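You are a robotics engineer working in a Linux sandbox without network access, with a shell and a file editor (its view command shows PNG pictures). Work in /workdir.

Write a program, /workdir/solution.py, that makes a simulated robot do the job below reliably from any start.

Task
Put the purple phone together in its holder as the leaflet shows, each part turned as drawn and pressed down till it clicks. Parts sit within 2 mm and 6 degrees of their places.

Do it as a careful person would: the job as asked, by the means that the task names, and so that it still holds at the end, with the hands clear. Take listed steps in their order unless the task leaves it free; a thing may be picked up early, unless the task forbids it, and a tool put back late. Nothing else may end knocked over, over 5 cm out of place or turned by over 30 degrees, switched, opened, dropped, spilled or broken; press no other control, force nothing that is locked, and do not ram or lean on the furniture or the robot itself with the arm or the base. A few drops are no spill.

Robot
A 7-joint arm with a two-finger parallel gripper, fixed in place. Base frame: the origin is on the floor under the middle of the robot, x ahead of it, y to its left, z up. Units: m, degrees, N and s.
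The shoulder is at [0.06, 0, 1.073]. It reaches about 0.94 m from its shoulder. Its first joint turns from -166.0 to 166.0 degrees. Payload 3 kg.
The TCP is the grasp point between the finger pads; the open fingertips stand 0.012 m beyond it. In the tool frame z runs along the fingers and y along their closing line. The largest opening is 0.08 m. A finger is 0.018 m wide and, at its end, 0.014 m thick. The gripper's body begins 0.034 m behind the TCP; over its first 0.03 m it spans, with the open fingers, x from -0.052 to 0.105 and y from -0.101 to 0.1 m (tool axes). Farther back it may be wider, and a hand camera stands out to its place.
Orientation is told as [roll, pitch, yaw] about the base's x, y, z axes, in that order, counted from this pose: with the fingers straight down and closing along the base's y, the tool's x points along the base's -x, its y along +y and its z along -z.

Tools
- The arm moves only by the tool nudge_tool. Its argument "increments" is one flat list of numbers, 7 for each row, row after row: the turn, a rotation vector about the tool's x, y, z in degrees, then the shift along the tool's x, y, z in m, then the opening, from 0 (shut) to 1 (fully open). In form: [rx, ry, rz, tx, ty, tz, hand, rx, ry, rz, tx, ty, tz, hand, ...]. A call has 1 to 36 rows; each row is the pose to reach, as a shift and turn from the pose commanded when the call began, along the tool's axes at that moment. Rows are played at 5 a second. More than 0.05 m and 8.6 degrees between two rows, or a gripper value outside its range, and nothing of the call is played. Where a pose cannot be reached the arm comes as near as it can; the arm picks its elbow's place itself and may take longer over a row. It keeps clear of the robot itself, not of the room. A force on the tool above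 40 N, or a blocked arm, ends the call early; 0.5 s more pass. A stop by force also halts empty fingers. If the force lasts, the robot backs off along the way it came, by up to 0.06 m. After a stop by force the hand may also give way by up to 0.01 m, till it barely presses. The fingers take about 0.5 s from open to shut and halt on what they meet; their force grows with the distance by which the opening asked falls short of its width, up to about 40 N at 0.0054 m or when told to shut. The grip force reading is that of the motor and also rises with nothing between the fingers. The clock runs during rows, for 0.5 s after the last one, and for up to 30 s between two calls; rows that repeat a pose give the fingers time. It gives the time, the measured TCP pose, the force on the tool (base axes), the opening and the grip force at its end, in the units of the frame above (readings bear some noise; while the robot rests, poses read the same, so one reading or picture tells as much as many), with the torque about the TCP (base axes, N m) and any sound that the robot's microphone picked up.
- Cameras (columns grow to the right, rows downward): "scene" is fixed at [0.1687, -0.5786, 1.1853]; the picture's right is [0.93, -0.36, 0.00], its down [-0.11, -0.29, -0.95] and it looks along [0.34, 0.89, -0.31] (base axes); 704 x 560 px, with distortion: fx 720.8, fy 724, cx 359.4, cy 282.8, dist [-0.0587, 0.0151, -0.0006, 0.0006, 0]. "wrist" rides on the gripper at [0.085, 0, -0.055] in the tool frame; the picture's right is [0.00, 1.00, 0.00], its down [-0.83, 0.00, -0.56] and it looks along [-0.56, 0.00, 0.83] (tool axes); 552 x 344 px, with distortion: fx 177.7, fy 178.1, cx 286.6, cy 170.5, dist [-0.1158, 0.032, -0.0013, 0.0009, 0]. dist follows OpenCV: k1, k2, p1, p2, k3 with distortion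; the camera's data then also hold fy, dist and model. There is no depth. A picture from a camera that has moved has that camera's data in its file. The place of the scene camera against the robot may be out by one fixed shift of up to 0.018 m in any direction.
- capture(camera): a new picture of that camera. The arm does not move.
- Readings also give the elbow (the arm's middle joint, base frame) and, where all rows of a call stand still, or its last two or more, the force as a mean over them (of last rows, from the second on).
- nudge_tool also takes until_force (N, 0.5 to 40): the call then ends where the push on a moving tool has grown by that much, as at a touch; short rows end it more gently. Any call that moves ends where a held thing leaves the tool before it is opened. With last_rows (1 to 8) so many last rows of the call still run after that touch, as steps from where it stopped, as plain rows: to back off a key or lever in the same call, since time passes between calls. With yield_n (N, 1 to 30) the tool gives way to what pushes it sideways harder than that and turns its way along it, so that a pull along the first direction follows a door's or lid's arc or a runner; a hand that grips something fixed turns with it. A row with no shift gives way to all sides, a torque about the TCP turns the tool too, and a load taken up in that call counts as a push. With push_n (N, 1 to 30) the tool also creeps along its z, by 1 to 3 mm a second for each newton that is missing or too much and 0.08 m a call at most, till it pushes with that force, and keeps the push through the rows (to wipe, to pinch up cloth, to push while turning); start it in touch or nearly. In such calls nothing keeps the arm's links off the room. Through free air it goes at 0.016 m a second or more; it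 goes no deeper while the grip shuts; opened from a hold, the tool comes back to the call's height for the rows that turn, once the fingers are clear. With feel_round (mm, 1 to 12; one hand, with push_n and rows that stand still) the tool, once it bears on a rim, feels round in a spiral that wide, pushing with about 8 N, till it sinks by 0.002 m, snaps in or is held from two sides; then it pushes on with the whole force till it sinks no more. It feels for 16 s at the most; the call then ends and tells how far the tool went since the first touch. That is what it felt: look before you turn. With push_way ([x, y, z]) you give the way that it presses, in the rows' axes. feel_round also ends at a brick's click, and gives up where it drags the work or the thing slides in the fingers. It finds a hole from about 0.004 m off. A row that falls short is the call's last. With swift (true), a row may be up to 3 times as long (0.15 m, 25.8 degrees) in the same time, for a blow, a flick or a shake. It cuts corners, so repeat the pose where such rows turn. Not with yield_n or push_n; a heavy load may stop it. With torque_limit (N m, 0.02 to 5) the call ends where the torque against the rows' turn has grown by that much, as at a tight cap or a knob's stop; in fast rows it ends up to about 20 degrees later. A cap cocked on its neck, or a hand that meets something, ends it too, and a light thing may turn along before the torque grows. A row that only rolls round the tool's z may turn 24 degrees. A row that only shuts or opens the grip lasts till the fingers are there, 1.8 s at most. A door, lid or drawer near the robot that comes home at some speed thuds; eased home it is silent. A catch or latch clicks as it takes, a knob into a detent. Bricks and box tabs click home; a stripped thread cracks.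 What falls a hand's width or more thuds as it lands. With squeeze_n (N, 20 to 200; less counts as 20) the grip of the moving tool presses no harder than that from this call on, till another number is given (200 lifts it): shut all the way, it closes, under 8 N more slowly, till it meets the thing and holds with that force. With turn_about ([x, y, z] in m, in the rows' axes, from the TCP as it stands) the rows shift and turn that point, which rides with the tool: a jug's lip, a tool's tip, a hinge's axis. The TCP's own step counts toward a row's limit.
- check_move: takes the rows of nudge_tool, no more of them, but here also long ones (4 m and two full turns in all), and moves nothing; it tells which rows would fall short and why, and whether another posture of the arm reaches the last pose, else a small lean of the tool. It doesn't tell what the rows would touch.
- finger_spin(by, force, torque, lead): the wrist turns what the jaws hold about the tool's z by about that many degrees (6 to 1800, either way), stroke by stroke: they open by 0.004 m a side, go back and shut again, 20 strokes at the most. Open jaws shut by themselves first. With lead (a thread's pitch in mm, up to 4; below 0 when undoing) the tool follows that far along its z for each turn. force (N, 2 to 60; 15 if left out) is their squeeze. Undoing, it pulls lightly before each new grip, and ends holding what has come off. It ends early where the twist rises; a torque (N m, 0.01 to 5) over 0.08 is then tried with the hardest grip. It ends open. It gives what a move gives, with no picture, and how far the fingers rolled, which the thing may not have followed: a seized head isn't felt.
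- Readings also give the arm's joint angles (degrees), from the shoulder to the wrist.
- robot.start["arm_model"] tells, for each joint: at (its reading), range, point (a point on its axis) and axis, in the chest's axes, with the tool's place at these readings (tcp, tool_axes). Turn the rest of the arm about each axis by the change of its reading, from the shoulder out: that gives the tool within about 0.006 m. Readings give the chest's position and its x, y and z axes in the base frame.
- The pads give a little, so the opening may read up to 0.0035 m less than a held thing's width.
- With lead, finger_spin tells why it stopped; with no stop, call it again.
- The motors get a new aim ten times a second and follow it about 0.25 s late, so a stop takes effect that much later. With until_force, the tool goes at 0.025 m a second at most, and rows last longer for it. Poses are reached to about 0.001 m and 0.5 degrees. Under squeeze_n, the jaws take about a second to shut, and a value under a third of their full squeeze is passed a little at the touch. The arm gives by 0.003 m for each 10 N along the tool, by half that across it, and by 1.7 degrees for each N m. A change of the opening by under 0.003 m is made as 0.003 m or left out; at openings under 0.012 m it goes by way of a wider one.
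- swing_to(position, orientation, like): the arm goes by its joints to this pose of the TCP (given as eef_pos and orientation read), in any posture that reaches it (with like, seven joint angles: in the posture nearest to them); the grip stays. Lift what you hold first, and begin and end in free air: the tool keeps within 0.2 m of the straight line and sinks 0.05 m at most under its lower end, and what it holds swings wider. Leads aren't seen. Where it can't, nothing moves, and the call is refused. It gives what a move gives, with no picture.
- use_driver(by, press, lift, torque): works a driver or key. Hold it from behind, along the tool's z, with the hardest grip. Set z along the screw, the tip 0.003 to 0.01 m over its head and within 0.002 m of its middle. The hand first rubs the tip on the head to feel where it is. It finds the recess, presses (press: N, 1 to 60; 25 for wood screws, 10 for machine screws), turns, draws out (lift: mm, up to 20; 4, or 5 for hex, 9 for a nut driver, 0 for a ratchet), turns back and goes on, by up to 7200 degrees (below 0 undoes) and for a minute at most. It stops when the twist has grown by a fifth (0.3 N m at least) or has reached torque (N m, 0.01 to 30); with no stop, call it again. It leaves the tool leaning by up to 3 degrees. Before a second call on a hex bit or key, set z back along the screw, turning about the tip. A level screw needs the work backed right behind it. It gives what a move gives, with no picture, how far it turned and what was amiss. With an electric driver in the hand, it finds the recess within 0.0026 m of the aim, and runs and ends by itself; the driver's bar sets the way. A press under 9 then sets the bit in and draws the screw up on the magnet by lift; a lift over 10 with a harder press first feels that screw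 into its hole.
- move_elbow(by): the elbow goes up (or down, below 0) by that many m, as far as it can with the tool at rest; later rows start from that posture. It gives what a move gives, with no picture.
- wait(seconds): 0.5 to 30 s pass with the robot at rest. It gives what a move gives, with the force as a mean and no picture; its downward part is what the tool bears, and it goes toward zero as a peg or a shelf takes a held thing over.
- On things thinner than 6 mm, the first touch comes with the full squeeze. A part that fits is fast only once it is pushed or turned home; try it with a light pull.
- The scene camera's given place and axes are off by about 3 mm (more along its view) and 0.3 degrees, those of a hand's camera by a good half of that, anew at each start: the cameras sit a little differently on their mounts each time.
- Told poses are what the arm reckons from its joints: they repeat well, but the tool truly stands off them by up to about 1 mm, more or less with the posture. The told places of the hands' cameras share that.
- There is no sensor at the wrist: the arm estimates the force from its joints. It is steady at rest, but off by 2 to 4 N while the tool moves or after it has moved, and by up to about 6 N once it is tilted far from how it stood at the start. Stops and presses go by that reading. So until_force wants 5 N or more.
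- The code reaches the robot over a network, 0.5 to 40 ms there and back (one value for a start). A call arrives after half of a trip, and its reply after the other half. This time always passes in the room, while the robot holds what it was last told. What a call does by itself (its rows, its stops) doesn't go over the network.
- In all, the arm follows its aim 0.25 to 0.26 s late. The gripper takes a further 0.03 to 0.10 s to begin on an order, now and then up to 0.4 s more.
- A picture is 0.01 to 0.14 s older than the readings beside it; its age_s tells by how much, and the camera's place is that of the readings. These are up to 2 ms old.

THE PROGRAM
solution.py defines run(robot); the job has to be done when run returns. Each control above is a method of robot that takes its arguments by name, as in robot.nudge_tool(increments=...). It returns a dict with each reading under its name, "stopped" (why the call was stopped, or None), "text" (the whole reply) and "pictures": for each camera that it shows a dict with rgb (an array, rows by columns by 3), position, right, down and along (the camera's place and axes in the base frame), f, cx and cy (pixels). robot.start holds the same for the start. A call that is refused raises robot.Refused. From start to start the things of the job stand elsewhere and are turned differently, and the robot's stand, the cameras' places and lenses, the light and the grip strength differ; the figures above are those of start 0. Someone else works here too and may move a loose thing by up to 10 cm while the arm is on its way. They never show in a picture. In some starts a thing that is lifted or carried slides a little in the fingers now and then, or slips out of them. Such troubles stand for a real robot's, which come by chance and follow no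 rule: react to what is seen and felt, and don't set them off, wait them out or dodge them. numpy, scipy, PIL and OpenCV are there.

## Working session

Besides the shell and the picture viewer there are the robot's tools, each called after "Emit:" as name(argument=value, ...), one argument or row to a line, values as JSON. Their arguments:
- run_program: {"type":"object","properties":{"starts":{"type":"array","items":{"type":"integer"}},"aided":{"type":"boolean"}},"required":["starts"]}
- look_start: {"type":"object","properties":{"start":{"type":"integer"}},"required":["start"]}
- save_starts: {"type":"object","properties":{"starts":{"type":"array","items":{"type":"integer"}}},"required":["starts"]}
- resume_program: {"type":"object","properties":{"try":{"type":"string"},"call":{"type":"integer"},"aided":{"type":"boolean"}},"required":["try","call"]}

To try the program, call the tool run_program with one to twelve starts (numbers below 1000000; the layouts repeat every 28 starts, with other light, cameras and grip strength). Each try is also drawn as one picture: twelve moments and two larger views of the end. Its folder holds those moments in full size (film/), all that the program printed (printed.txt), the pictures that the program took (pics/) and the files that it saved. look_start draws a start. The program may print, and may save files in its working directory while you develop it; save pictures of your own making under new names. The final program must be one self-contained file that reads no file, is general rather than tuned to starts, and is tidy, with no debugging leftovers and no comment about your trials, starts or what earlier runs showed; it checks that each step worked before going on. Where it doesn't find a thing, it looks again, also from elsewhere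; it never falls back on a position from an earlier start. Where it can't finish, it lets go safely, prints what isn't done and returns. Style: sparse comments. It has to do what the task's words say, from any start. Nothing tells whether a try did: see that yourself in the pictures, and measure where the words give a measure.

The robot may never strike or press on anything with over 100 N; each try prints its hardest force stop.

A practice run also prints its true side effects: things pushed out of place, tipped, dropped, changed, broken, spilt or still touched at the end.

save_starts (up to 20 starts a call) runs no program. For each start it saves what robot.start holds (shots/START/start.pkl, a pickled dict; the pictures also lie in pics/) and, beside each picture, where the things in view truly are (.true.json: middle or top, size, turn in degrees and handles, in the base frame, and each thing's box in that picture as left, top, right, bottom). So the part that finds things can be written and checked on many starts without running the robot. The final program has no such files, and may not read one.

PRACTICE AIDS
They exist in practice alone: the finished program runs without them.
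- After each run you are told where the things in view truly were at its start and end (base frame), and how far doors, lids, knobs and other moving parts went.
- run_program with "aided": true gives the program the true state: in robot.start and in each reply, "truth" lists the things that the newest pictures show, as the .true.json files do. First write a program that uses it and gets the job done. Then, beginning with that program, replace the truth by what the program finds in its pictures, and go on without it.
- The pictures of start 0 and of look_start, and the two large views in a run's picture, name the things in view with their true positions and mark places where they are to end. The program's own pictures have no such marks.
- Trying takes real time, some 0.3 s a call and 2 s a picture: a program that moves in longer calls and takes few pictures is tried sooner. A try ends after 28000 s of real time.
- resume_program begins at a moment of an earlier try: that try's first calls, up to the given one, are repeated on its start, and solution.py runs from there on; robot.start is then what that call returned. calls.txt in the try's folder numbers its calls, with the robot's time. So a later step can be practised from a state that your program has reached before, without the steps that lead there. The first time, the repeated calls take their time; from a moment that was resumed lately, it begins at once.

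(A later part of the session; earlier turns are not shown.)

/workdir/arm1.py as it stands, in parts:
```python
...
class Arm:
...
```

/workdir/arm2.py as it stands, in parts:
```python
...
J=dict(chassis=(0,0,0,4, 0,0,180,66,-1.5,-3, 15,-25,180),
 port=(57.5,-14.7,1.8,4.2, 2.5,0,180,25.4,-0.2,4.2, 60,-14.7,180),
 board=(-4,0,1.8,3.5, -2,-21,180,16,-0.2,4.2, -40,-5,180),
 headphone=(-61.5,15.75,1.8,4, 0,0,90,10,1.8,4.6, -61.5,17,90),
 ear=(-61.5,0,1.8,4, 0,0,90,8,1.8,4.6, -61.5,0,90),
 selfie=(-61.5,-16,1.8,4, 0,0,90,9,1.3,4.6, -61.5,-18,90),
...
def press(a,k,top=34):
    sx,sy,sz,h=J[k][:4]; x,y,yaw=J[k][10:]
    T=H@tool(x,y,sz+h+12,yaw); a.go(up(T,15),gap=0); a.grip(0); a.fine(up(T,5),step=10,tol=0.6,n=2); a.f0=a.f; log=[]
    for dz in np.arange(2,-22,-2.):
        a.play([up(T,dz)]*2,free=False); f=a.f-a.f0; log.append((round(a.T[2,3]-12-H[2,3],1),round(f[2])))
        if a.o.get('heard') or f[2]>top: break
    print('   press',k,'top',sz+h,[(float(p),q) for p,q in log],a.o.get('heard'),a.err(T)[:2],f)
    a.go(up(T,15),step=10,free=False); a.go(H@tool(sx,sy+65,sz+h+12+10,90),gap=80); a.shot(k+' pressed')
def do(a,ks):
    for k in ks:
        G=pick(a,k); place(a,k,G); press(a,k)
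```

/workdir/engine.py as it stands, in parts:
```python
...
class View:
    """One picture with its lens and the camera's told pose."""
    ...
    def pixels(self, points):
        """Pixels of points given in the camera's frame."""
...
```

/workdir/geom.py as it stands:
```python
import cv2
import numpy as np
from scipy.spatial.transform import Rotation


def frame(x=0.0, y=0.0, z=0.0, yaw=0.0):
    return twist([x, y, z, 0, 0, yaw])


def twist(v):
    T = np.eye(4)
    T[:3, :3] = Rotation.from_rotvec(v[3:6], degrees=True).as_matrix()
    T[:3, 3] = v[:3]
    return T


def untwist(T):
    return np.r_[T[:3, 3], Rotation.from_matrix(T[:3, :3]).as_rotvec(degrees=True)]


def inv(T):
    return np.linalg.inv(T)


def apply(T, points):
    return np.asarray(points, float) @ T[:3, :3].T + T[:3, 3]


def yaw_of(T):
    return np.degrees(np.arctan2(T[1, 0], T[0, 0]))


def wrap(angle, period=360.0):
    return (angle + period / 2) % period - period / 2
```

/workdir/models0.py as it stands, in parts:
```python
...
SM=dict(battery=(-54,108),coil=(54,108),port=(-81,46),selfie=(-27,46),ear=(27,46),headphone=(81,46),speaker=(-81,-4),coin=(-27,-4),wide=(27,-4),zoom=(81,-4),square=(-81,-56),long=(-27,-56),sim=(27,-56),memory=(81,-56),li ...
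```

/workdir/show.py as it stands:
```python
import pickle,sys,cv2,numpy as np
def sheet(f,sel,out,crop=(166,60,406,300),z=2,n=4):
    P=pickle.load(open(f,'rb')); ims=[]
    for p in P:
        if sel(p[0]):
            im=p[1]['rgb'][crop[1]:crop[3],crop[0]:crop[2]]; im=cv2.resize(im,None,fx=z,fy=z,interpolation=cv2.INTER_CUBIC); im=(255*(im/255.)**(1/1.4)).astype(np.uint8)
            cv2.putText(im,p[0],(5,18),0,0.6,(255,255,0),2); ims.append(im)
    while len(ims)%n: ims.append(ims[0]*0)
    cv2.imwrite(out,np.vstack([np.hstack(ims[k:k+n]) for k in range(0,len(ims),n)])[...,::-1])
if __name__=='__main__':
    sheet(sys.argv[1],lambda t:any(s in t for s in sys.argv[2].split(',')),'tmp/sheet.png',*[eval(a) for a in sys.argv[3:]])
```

View /workdir/tmp/sheet.png

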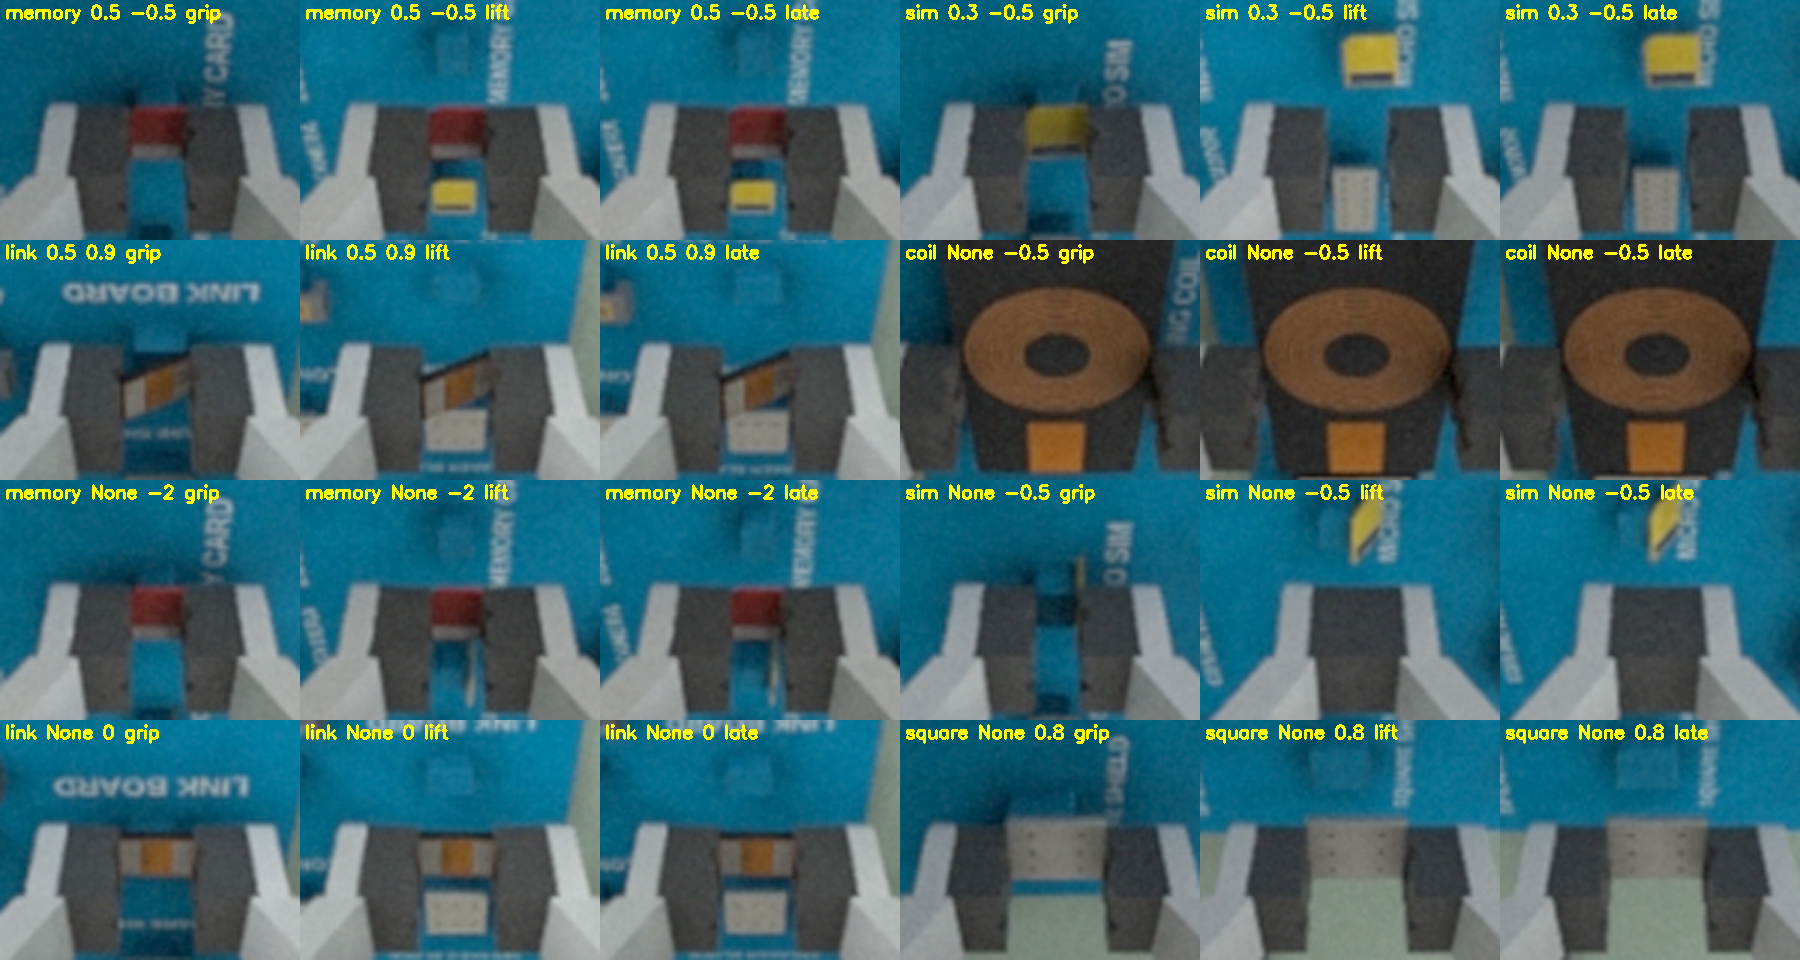

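View /workdir/runs/013_start1/film.png

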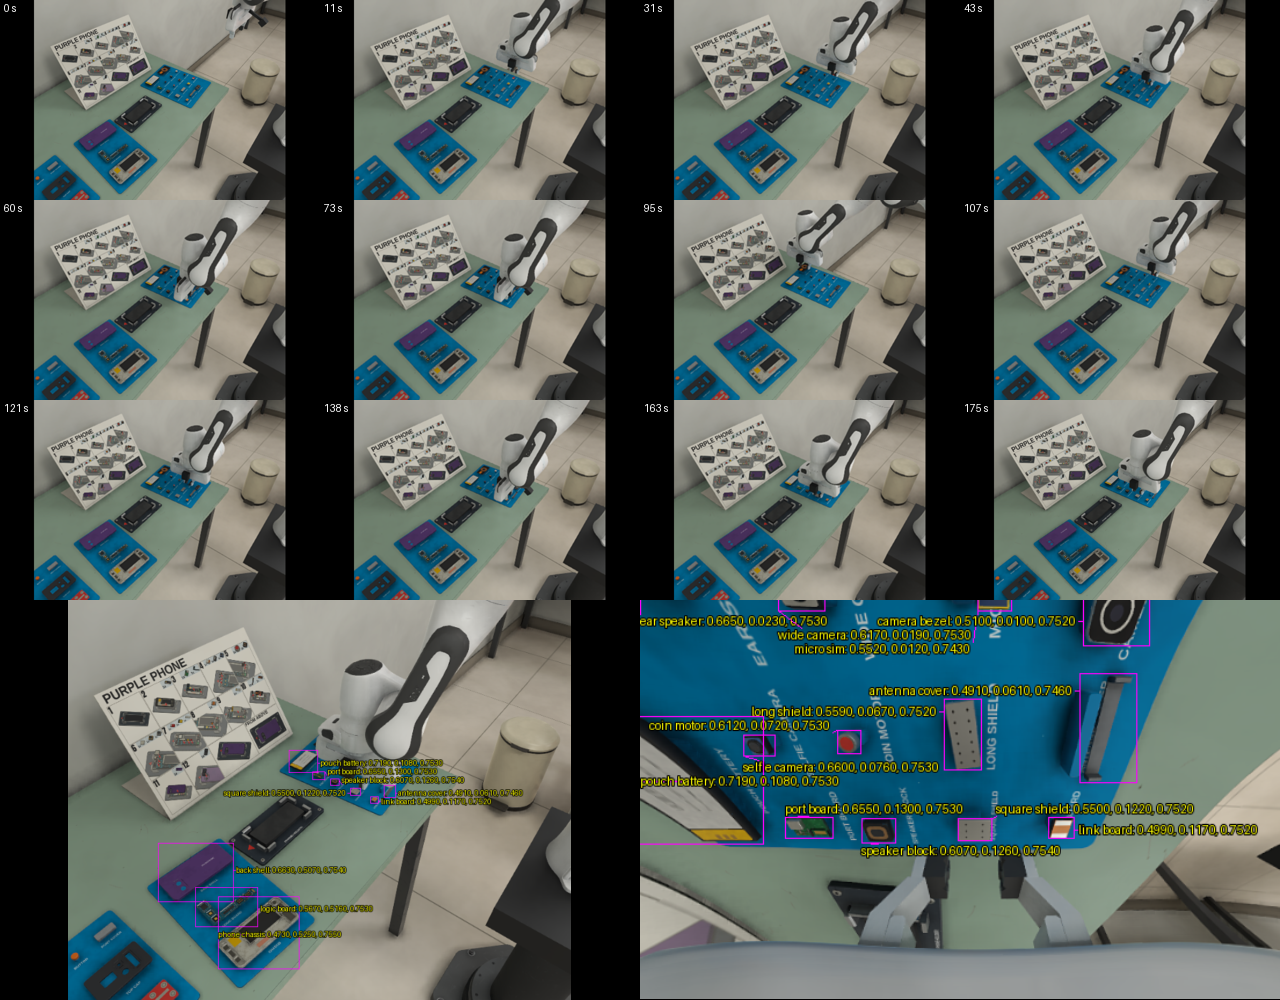

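```bash
cd /workdir && python show.py runs/013_start1/pics.pkl "link 0.5 0.9 late,coil,memory None -2 grip,memory None -2 late" "(0,0,552,344)" 1.2 3; cat runs/013_start1/calls.txt | sed -n 45,85p | tr '\n' ';'
```

```text
45 63.2 s nudge_tool;46 64.1 s nudge_tool;47 64.1 s capture;48 65.5 s nudge_tool;49 65.5 s capture;50 66.6 s nudge_tool;51 67.7 s nudge_tool;52 73.2 s nudge_tool;53 73.2 s capture;54 74.3 s nudge_tool;55 75.5 s nudge_tool;56 76.8 s nudge_tool;57 77.7 s nudge_tool;58 81.0 s nudge_tool;59 82.5 s nudge_tool;60 83.6 s nudge_tool;61 84.7 s nudge_tool;62 85.6 s nudge_tool;63 85.7 s capture;64 87.0 s nudge_tool;65 87.0 s capture;66 88.1 s nudge_tool;67 89.2 s nudge_tool;68 94.7 s nudge_tool;69 94.7 s capture;70 95.8 s nudge_tool;71 96.7 s nudge_tool;72 98.0 s nudge_tool;73 98.9 s nudge_tool;74 100.6 s nudge_tool;75 102.1 s nudge_tool;76 103.2 s nudge_tool;77 104.4 s nudge_tool;78 105.5 s nudge_tool;79 105.5 s capture;80 106.6 s nudge_tool;81 106.6 s capture;82 107.7 s nudge_tool;83 108.8 s nudge_tool;84 114.3 s nudge_tool;85 114.3 s capture;
```

View /workdir/tmp/sheet.png

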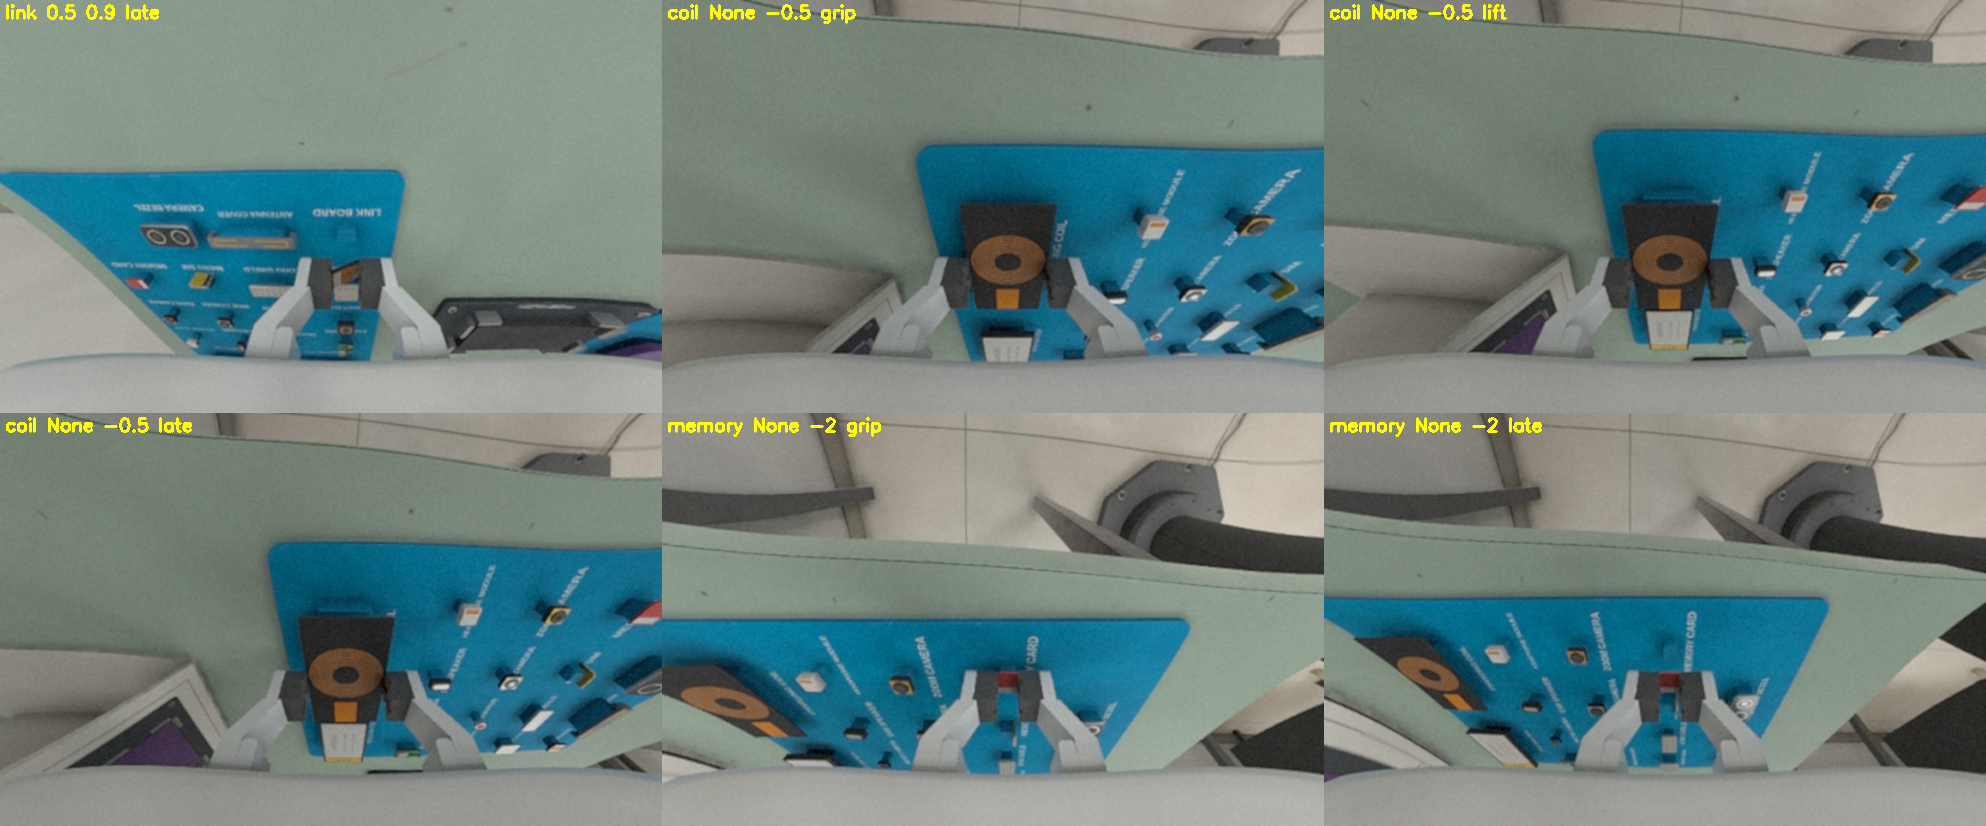

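```bash
cd /workdir && cat > ortho2.py <<'EOF'
from engine import *
import pickle
def ortho(v,T,w,h,s=0.25,x0=0,y0=0):
    X,Y=np.meshgrid((np.arange(round(w/s))+.5)*s-w/2+x0,h/2-(np.arange(round(h/s))+.5)*s+y0)
    p=apply(inv(v.pose)@T,np.stack([X,Y,X*0],-1)); uv=v.pixels(p).astype(np.float32); uv[p[...,2]<5]=-10
    return cv2.remap(v.rgb,uv[...,0],uv[...,1],cv2.INTER_CUBIC)
def write(f,im,g=1.3): cv2.imwrite(f,(255*np.clip(im/255.,0,1)**(1/g)).astype(np.uint8)[...,::-1])
def view1(p):
    v=View(p); v.pose=v.told@twist([-0.88,2.75,-0.56,0,0,0]); return v
EOF
python - <<'EOF'
from ortho2 import *
from models0 import SM
import pickle
print(pickle.load(open('ba.pkl','rb'))[0])
P=pickle.load(open('runs/013_start1/pics.pkl','rb')); D={p[0]:p for p in P}
ims=[]
for t in ('memory 0.5 -0.5 late','sim 0.3 -0.5 late','link 0.5 0.9 late','coil None -0.5 grip','memory None -2 late','square None 0.8 late'):
    im=ortho(view1(D[t][1]),frame(611.98,45.2,743,-85.5),240,300,0.5).copy()
    cv2.rectangle(im,(240-212,300-270),(240+212,300+270),(255,0,255),1); cv2.putText(im,t,(5,18),0,0.6,(255,255,0),2); ims.append(im)
write('tmp/sheet.png',np.vstack([np.hstack(ims[:3]),np.hstack(ims[3:])]))
EOF
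```

```text
[-0.00087902  0.00275498 -0.00055659  0.00363931 -0.00064736  0.00229836]
```

View /workdir/tmp/sheet.png

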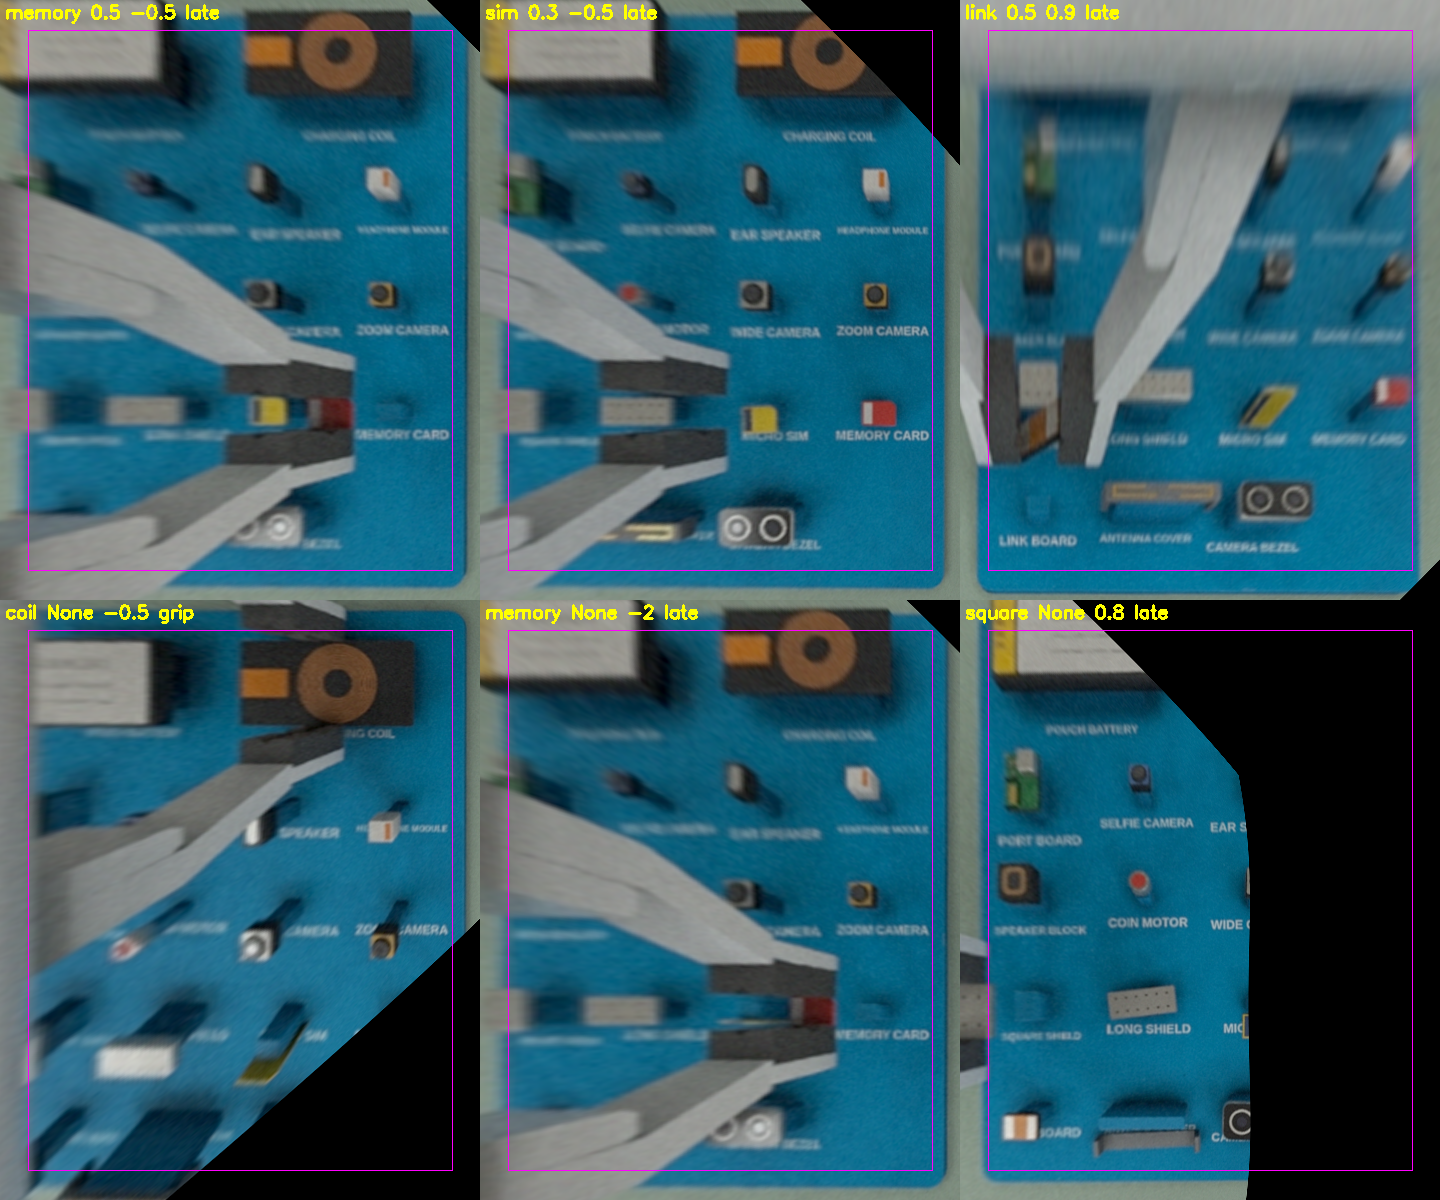

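```bash
cd /workdir
cat > ex9.py <<'EOF'
J['antenna']=(-61.5,0,2.4,5.7, 0,12,90,7.6,3.3,6.9, -61.5,0,180)
J['coil']=(9,8.85,6.4,.9, 0,0,180,37.6,-1.3,6.0, 9,8.85,180)
J['shell']=(0,0,4.6,4.8, 0,0,180,66,0.5,4, 0,0,90)
J['bezel']=(-43,-11,9.4,2.1, 0,0,90,17,0,9.5, -43,-11,180)
def run(robot):
    a=Arm(robot)
    press(a,'selfie',top=20)
    do(a,['antenna','coil','shell','bezel'])
EOF
cat geom.py arm1.py arm2.py ex9.py > solution.py
```

```text
(no output)
```

Emit:
resume_program(
  try="012_start1",
  call=498,
)

```text
start 1: the program ran to its end; ended at 750 s after 157 calls; force stops 2, the hardest at 40 N; side effects: none; picture: runs/014_start1/film.png
truly, at the start (base frame, m): phone chassis middle [0.473, 0.525, 0.755], turned -95.0 degrees; logic board middle [0.567, 0.516, 0.753], turned -95.0 degrees; port board middle [0.652, 0.129, 0.753], turned -86.0 degrees; selfie camera middle [0.656, 0.076, 0.753], turned -86.0 degrees; ear speaker middle [0.66, 0.022, 0.753], turned -86.0 degrees; headphone module middle [0.665, -0.032, 0.753], turned -86.0 degrees; speaker block middle [0.602, 0.126, 0.754], turned -86.0 degrees; coin motor middle [0.606, 0.072, 0.753], turned -86.0 degrees; wide camera middle [0.611, 0.018, 0.753], turned -86.0 degrees; zoom camera middle [0.615, -0.036, 0.753], turned -86.0 degrees; square shield middle [0.55, 0.121, 0.752], turned -86.0 degrees; long shield middle [0.555, 0.068, 0.752], turned -86.0 degrees; micro sim middle [0.559, 0.014, 0.751], turned -86.0 degrees; memory card middle [0.563, -0.04, 0.751], turned -86.0 degrees; link board middle [0.499, 0.117, 0.752], turned -86.0 degrees; pouch battery middle [0.716, 0.107, 0.753], turned -86.0 degrees
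truly, at the end (base frame, m): phone chassis middle [0.625, 0.31, 0.758], turned -90.0 degrees; long shield middle [0.559, 0.228, 0.741], turned -58.0 degrees; link board middle [0.499, 0.119, 0.752], turned -86.0 degrees; pouch battery middle [0.716, 0.108, 0.753], turned -86.0 degrees; antenna cover middle [0.52, 0.072, 0.746], turned -154.0 degrees; back shell middle [0.625, 0.31, 0.761], turned -90.0 degrees; camera bezel middle [0.614, 0.353, 0.764], turned -90.0 degrees; large parts rest middle [0.565, 0.517, 0.748], turned -95.0 degrees; phone leaflet middle [0.902, 0.228, 0.873], turned -94.0 degrees; small parts rest middle [0.612, 0.046, 0.748], turned -86.0 degrees; port cover middle [0.685, 0.7, 0.754], turned 0.0 degrees; power bank top middle [0.6, 0.728, 0.756], turned -90.0 degrees; button cap middle [0.685, 0.76, 0.754], turned -90.0 degrees; plus plate middle [0.515, 0.728, 0.752], turned -90.0 degrees; power bank parts rest middle [0.6, 0.79, 0.748], turned -90.0 degrees
 hardest at 40 N'] []
    >> ['stops so far: 2, the hardest at 40 N'] []
    >> ['stops so far: 2, the hardest at 40 N'] []
    >> ['heard: snap', 'stops so far: 2, the hardest at 40 N'] ['heard']
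   press shell top 9.399999999999999 [(11.3, 0), (10.5, 3), (10.4, 6), (10.3, 10), (10.2, 13), (10.2, 18), (10.0, 21), (9.0, 23)] snap [-0.44  0.07] [-8.22 -4.3  23.25]
    >> ['stops so far: 2, the hardest at 40 N'] []
    >> ['stops so far: 2, the hardest at 40 N'] []
    >> ['stops so far: 2, the hardest at 40 N'] []
    >> ['stops so far: 2, the hardest at 40 N'] []
    >> ['stops so far: 2, the hardest at 40 N'] []
    >> ['stops so far: 2, the hardest at 40 N'] []
bezel gripped 16.1 17.5 [ 0.11  0.04 -0.2   0.1   0.1   0.1 ] [-0.55  0.09  1.87]
    >> ['stops so far: 2, the hardest at 40 N'] []
  lifted 16.1 None [-18.7, 20.0, 16.2, 145.7, -20.6, 15.9, -78.0]
    >> ['stops so far: 2, the hardest at 40 N'] []
    >> ['stops so far: 2, the hardest at 40 N'] []
    >> ['stops so far: 2, the hardest at 40 N'] []
   foot 13.5 tip 13.7 xy [ 0.46 -0.24] f [-0.44  0.25 -0.21]
    >> ['stops so far: 2, the hardest at 40 N'] []
   foot 12.5 tip 12.7 xy [0.66 0.17] f [-1.21  0.33 -0.03]
    >> ['stops so far: 2, the hardest at 40 N'] []
   foot 11.5 tip 11.7 xy [0.55 0.07] f [-2.21  0.91 -0.26]
    >> ['stops so far: 2, the hardest at 40 N'] []
   foot 10.6 tip 10.8 xy [0.65 0.07] f [-1.69  0.76 -0.05]
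    >> ['stops so far: 2, the hardest at 40 N'] []
   foot 10.3 tip 10.5 xy [0.45 0.47] f [-3.63 -1.03  1.87]
    >> ['stops so far: 2, the hardest at 40 N'] []
   foot 10.3 tip 10.5 xy [0.45 0.27] f [-3.5   0.5   1.91]
    >> ['stops so far: 2, the hardest at 40 N'] []
   foot 10.3 tip 10.5 xy [0.45 0.27] f [-3.24 -0.69  3.58]
    >> ['stops so far: 2, the hardest at 40 N'] []
    >> ['stops so far: 2, the hardest at 40 N'] []
    >> ['stops so far: 2, the hardest at 40 N'] []
    >> ['stops so far: 2, the hardest at 40 N'] []
    >> ['stops so far: 2, the hardest at 40 N'] []
    >> ['stops so far: 2, the hardest at 40 N'] []
    >> ['stops so far: 2, the hardest at 40 N'] []
    >> ['stops so far: 2, the hardest at 40 N'] []
    >> ['stops so far: 2, the hardest at 40 N'] []
    >> ['heard: snap', 'stops so far: 2, the hardest at 40 N'] ['heard']
   press bezel top 11.5 [(14.0, 0), (12.8, 2), (12.6, 6), (12.4, 10), (11.3, 13)] snap [ 0.13 -0.04] [-3.57 -1.64 12.58]
    >> ['stops so far: 2, the hardest at 40 N'] []
    >> ['stops so far: 2, the hardest at 40 N'] []
```

```bash
cd /workdir && grep -v '>> \[.stops so far' runs/014_start1/printed.txt | cut -c1-260 | head -50; python show.py runs/014_start1/pics.pkl " " "(156,40,416,280)" 1.5 5
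```

```text
   press selfie top 5.8 [(8.2, 1), (8.0, 4), (7.8, 7), (7.7, 12), (7.6, 15), (7.4, 19), (7.3, 23)] None [-0.24  0.47] [-7.42 -5.1  23.28]
antenna gripped 5.7 19.6 [ 0.1   0.06 -0.2  -0.3  -0.1  -0.  ] [0.24 1.92 0.51]
  lifted 0.0 stopped in row 3: the held thing left the tool; the commanded pose is now the measured one [-12.2, 21.4, 17.7, 144.9, -22.8, 16.2, -68.3]
   foot 6.2 tip 9.7 xy [-0.35 -0.52] f [-0.45 -0.81  1.26]
   foot 5.6 tip 9.1 xy [-0.05 -0.52] f [-0.85 -0.6   1.36]
   foot 4.4 tip 7.9 xy [-0.14 -0.53] f [-0.76 -0.59  1.64]
   foot 3.6 tip 7.1 xy [-0.14 -0.53] f [-1.08 -0.42  1.05]
   foot 3.3 tip 6.8 xy [-0.44 -0.83] f [-1.25 -0.21  2.4 ]
   press antenna top 8.1 [(10.5, -1), (8.3, 0), (7.7, 3), (7.3, 5), (6.7, 9), (6.6, 12), (6.6, 16), (6.5, 20), (6.4, 24), (6.4, 28), (6.3, 31), (6.3, 36)] None [-0.57 -0.54] [-12.77  -8.28  35.53]
coil gripped 37.1 17.3 [ 0.09  0.59 -0.1   0.1  -0.   -0.3 ] [-0.63 -0.45 -0.34]
  lifted 37.1 None [-15.9, 44.8, 17.2, 98.9, -19.3, 39.1, -83.0]
   foot 11.0 tip 9.8 xy [0.64 0.11] f [ 0.91  0.87 -0.05]
   foot 9.9 tip 8.7 xy [0.84 0.31] f [1.2  1.21 0.07]
   foot 8.9 tip 7.7 xy [0.74 0.11] f [ 1.37  1.19 -0.11]
   foot 8.2 tip 7.0 xy [0.74 0.21] f [1.29 1.33 0.39]
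   foot 8.0 tip 6.8 xy [0.64 0.21] f [1.11 1.41 1.74]
   foot 7.4 tip 6.2 xy [0.54 0.01] f [1.   1.13 3.07]
    >> ['heard: snap', 'stops so far: 2, the hardest at 40 N'] ['heard']
   press coil top 7.300000000000001 [(9.7, 1), (9.3, 4), (9.0, 8), (8.4, 12), (7.6, 14)] snap [-0.17 -0.29] [-3.95 -4.06 13.98]
shell gripped 65.5 18.0 [-0.38  0.28 -0.3  -0.1  -0.2   0.05] [-1.54  0.38  0.95]
  lifted 65.5 None [31.8, 69.5, 16.2, 50.9, -17.1, 61.4, -38.5]
   foot 9.3 tip 10.1 xy [0.19 0.07] f [ 0.51 -0.4   0.18]
   foot 8.2 tip 9.0 xy [ 0.2  -0.04] f [ 0.07 -0.31  0.55]
   foot 7.2 tip 8.0 xy [ 0.1  -0.14] f [-0.33 -0.29  0.8 ]
   foot 6.2 tip 7.0 xy [ 0.   -0.04] f [-0.1   0.19  0.51]
   foot 5.4 tip 6.2 xy [ 0.11 -0.04] f [-0.53 -0.03 -0.12]
   foot 4.2 tip 5.0 xy [ 0.11 -0.14] f [-0.65 -0.2  -0.14]
   foot 3.8 tip 4.6 xy [ 0.11 -0.34] f [-0.6 -0.8  1.4]
    >> ['heard: snap', 'stops so far: 2, the hardest at 40 N'] ['heard']
   press shell top 9.399999999999999 [(11.3, 0), (10.5, 3), (10.4, 6), (10.3, 10), (10.2, 13), (10.2, 18), (10.0, 21), (9.0, 23)] snap [-0.44  0.07] [-8.22 -4.3  23.25]
bezel gripped 16.1 17.5 [ 0.11  0.04 -0.2   0.1   0.1   0.1 ] [-0.55  0.09  1.87]
  lifted 16.1 None [-18.7, 20.0, 16.2, 145.7, -20.6, 15.9, -78.0]
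   foot 13.5 tip 13.7 xy [ 0.46 -0.24] f [-0.44  0.25 -0.21]
   foot 12.5 tip 12.7 xy [0.66 0.17] f [-1.21  0.33 -0.03]
   foot 11.5 tip 11.7 xy [0.55 0.07] f [-2.21  0.91 -0.26]
   foot 10.6 tip 10.8 xy [0.65 0.07] f [-1.69  0.76 -0.05]
   foot 10.3 tip 10.5 xy [0.45 0.47] f [-3.63 -1.03  1.87]
   foot 10.3 tip 10.5 xy [0.45 0.27] f [-3.5   0.5   1.91]
   foot 10.3 tip 10.5 xy [0.45 0.27] f [-3.24 -0.69  3.58]
    >> ['heard: snap', 'stops so far: 2, the hardest at 40 N'] ['heard']
   press bezel top 11.5 [(14.0, 0), (12.8, 2), (12.6, 6), (12.4, 10), (11.3, 13)] snap [ 0.13 -0.04] [-3.57 -1.64 12.58]
```

View /workdir/tmp/sheet.png

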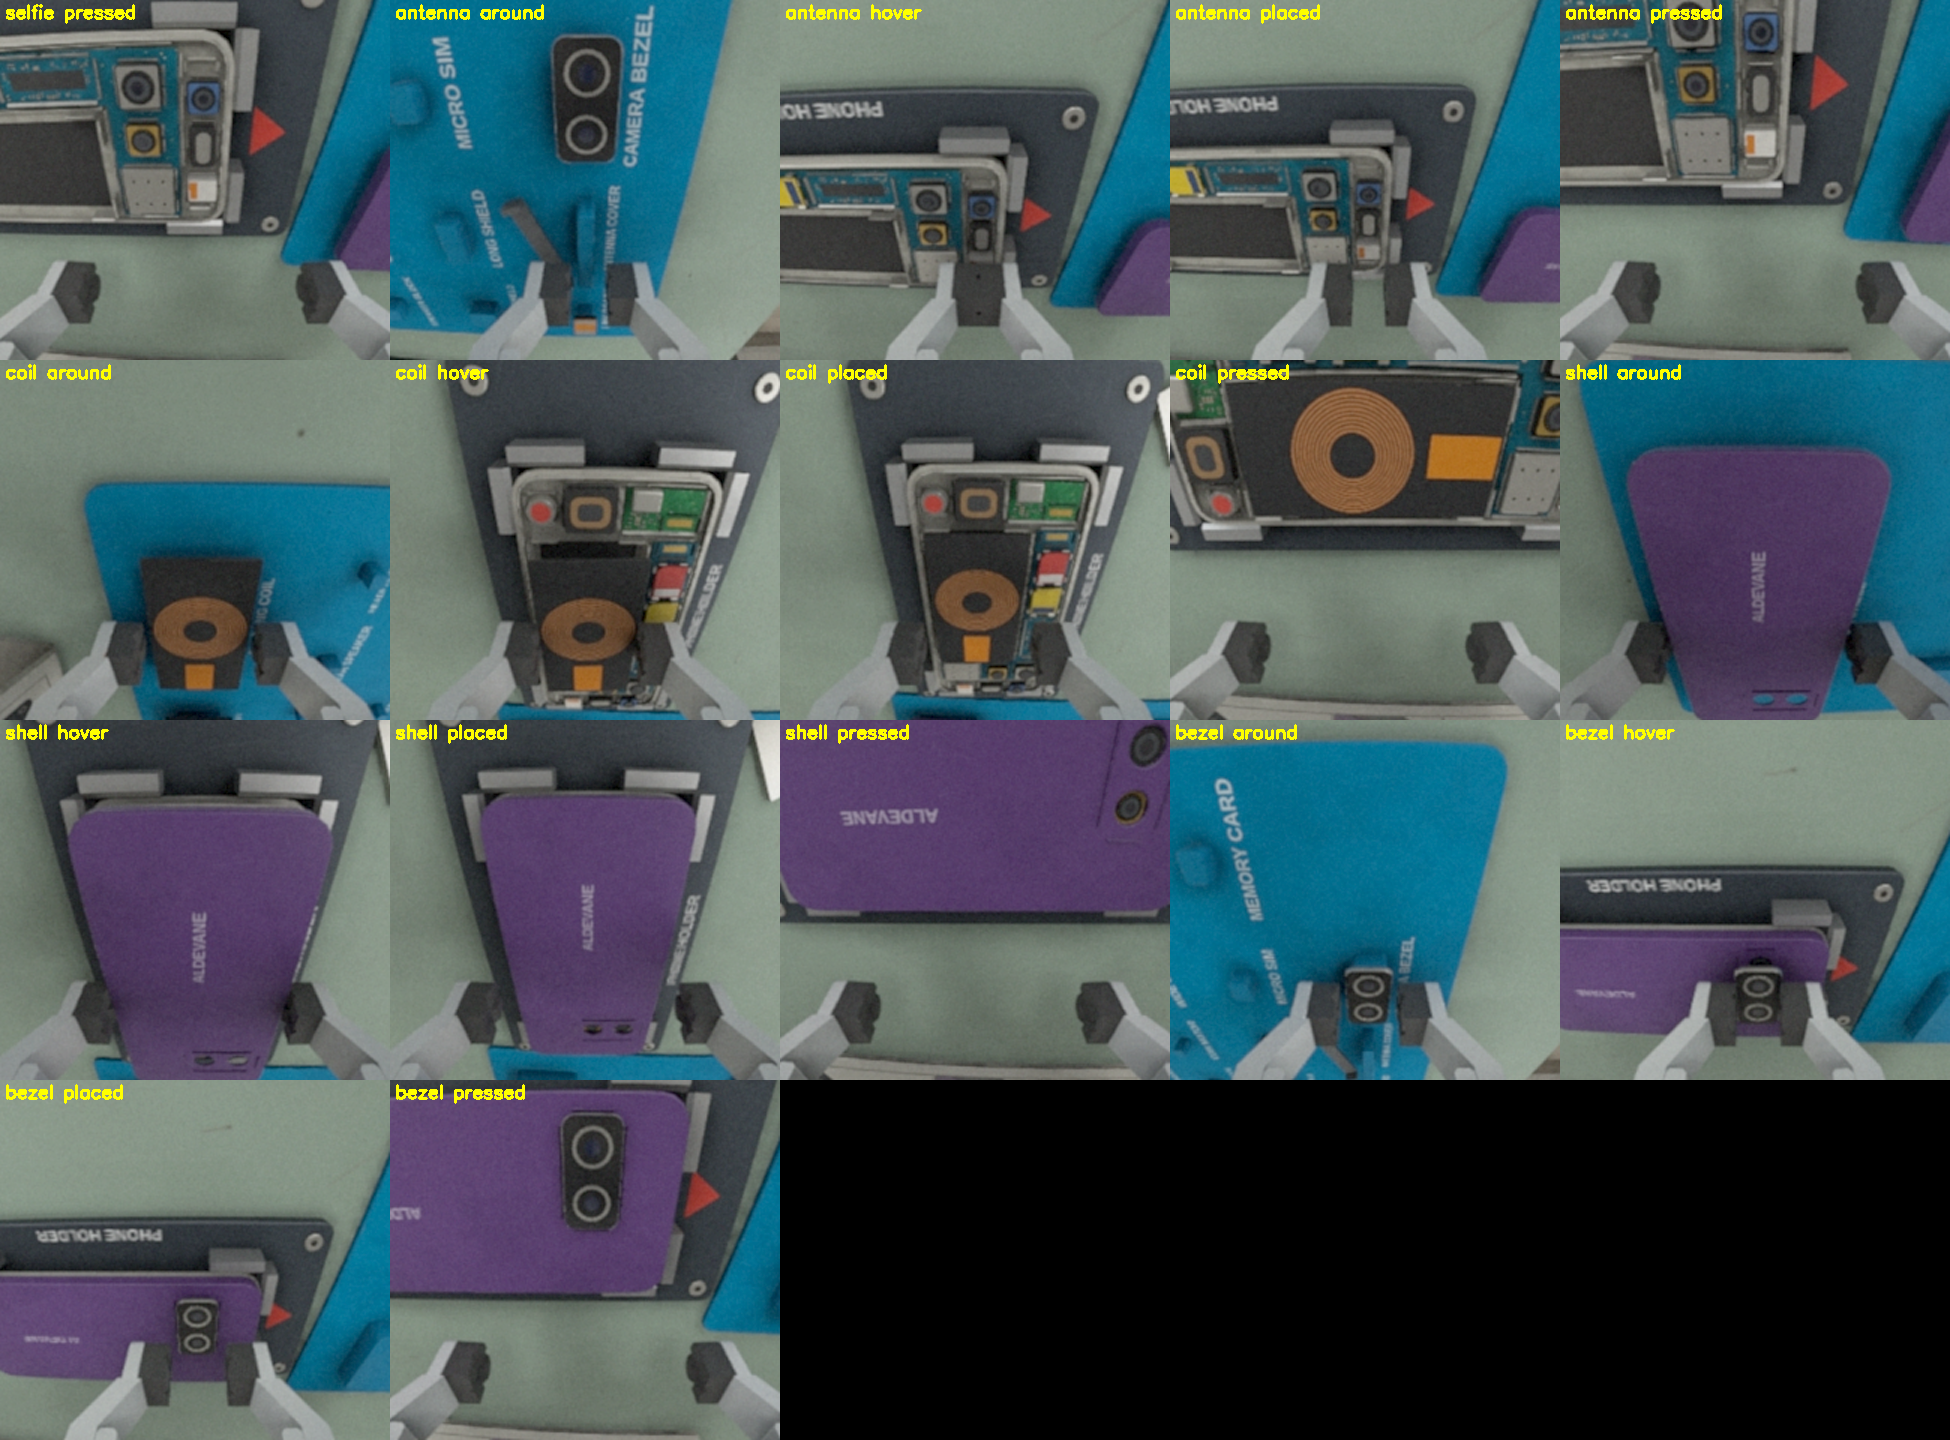

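```bash
cd /workdir
ls shots/0 shots/0/pics; python - <<'EOF'
import json,glob,numpy as np,pickle
for s in range(14):
    T={}
    for f in glob.glob(f'shots/{s}/pics/*.true.json'):
        d=json.load(open(f)); 
        for t in (d if isinstance(d,list) else d.get('things',d.get('truth'))): T[t['name']]=t
    if s==0: print(T['phone chassis'], list(T))
    st=pickle.load(open(f'shots/{s}/start.pkl','rb'))
    def g(n):
        if n not in T: return '-'
        t=T[n]; p=t.get('middle'); y=[v for k,v in t.items() if 'turn' in k][0]; az=np.degrees(np.arctan2(p[1],p[0]-.06))
        return f"r{np.hypot(p[0]-.06,p[1]):.2f} az{az:4.0f} z{p[2]:.3f} yaw{y:4.0f} d{az-y:4.0f}"
    print(s,st['eef_pos'],st['chest position'],'| chassis',g('phone chassis'),'| board',g('logic board'),'| sim',g('micro sim'),'| batt',g('pouch battery'))
EOF
```

```text
shots/0:
pics
start.pkl

shots/0/pics:
000_scene.json
000_scene.png
000_scene.true.json
000_wrist.json
000_wrist.png
000_wrist.true.json
{'name': 'phone chassis', 'centre': [0.483, 0.607, 0.755], 'size': [0.14, 0.066, 0.008], 'yaw': -93.0, 'tilt': 0, 'foot_top_z': [0.751, 0.759], 'box': [258, 288, 308, 317]} ['phone chassis', 'logic board', 'port board', 'selfie camera', 'ear speaker', 'headphone module', 'speaker block', 'coin motor', 'wide camera', 'zoom camera', 'square shield', 'long shield', 'micro sim', 'memory card', 'link board', 'pouch battery']Traceback (most recent call last):
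  File "<stdin>", line 13, in <module>
  File "<stdin>", line 11, in g
IndexError: list index out of range
```

```bash
cd /workdir && python - <<'EOF'
import cv2,numpy as np
ims=[]
for s in range(14):
    a=cv2.resize(cv2.imread(f'shots/{s}/pics/000_scene.png'),(300,240),interpolation=cv2.INTER_AREA); b=cv2.resize(cv2.imread(f'shots/{s}/pics/000_wrist.png'),(385,240),interpolation=cv2.INTER_AREA)
    ims.append(np.hstack([a,b]))
ims.append(ims[0]*0)
cv2.imwrite('tmp/sheet.png',np.vstack([np.hstack(ims[k:k+3]) for k in range(0,15,3)]))
EOF
```

```text
(no output)
```

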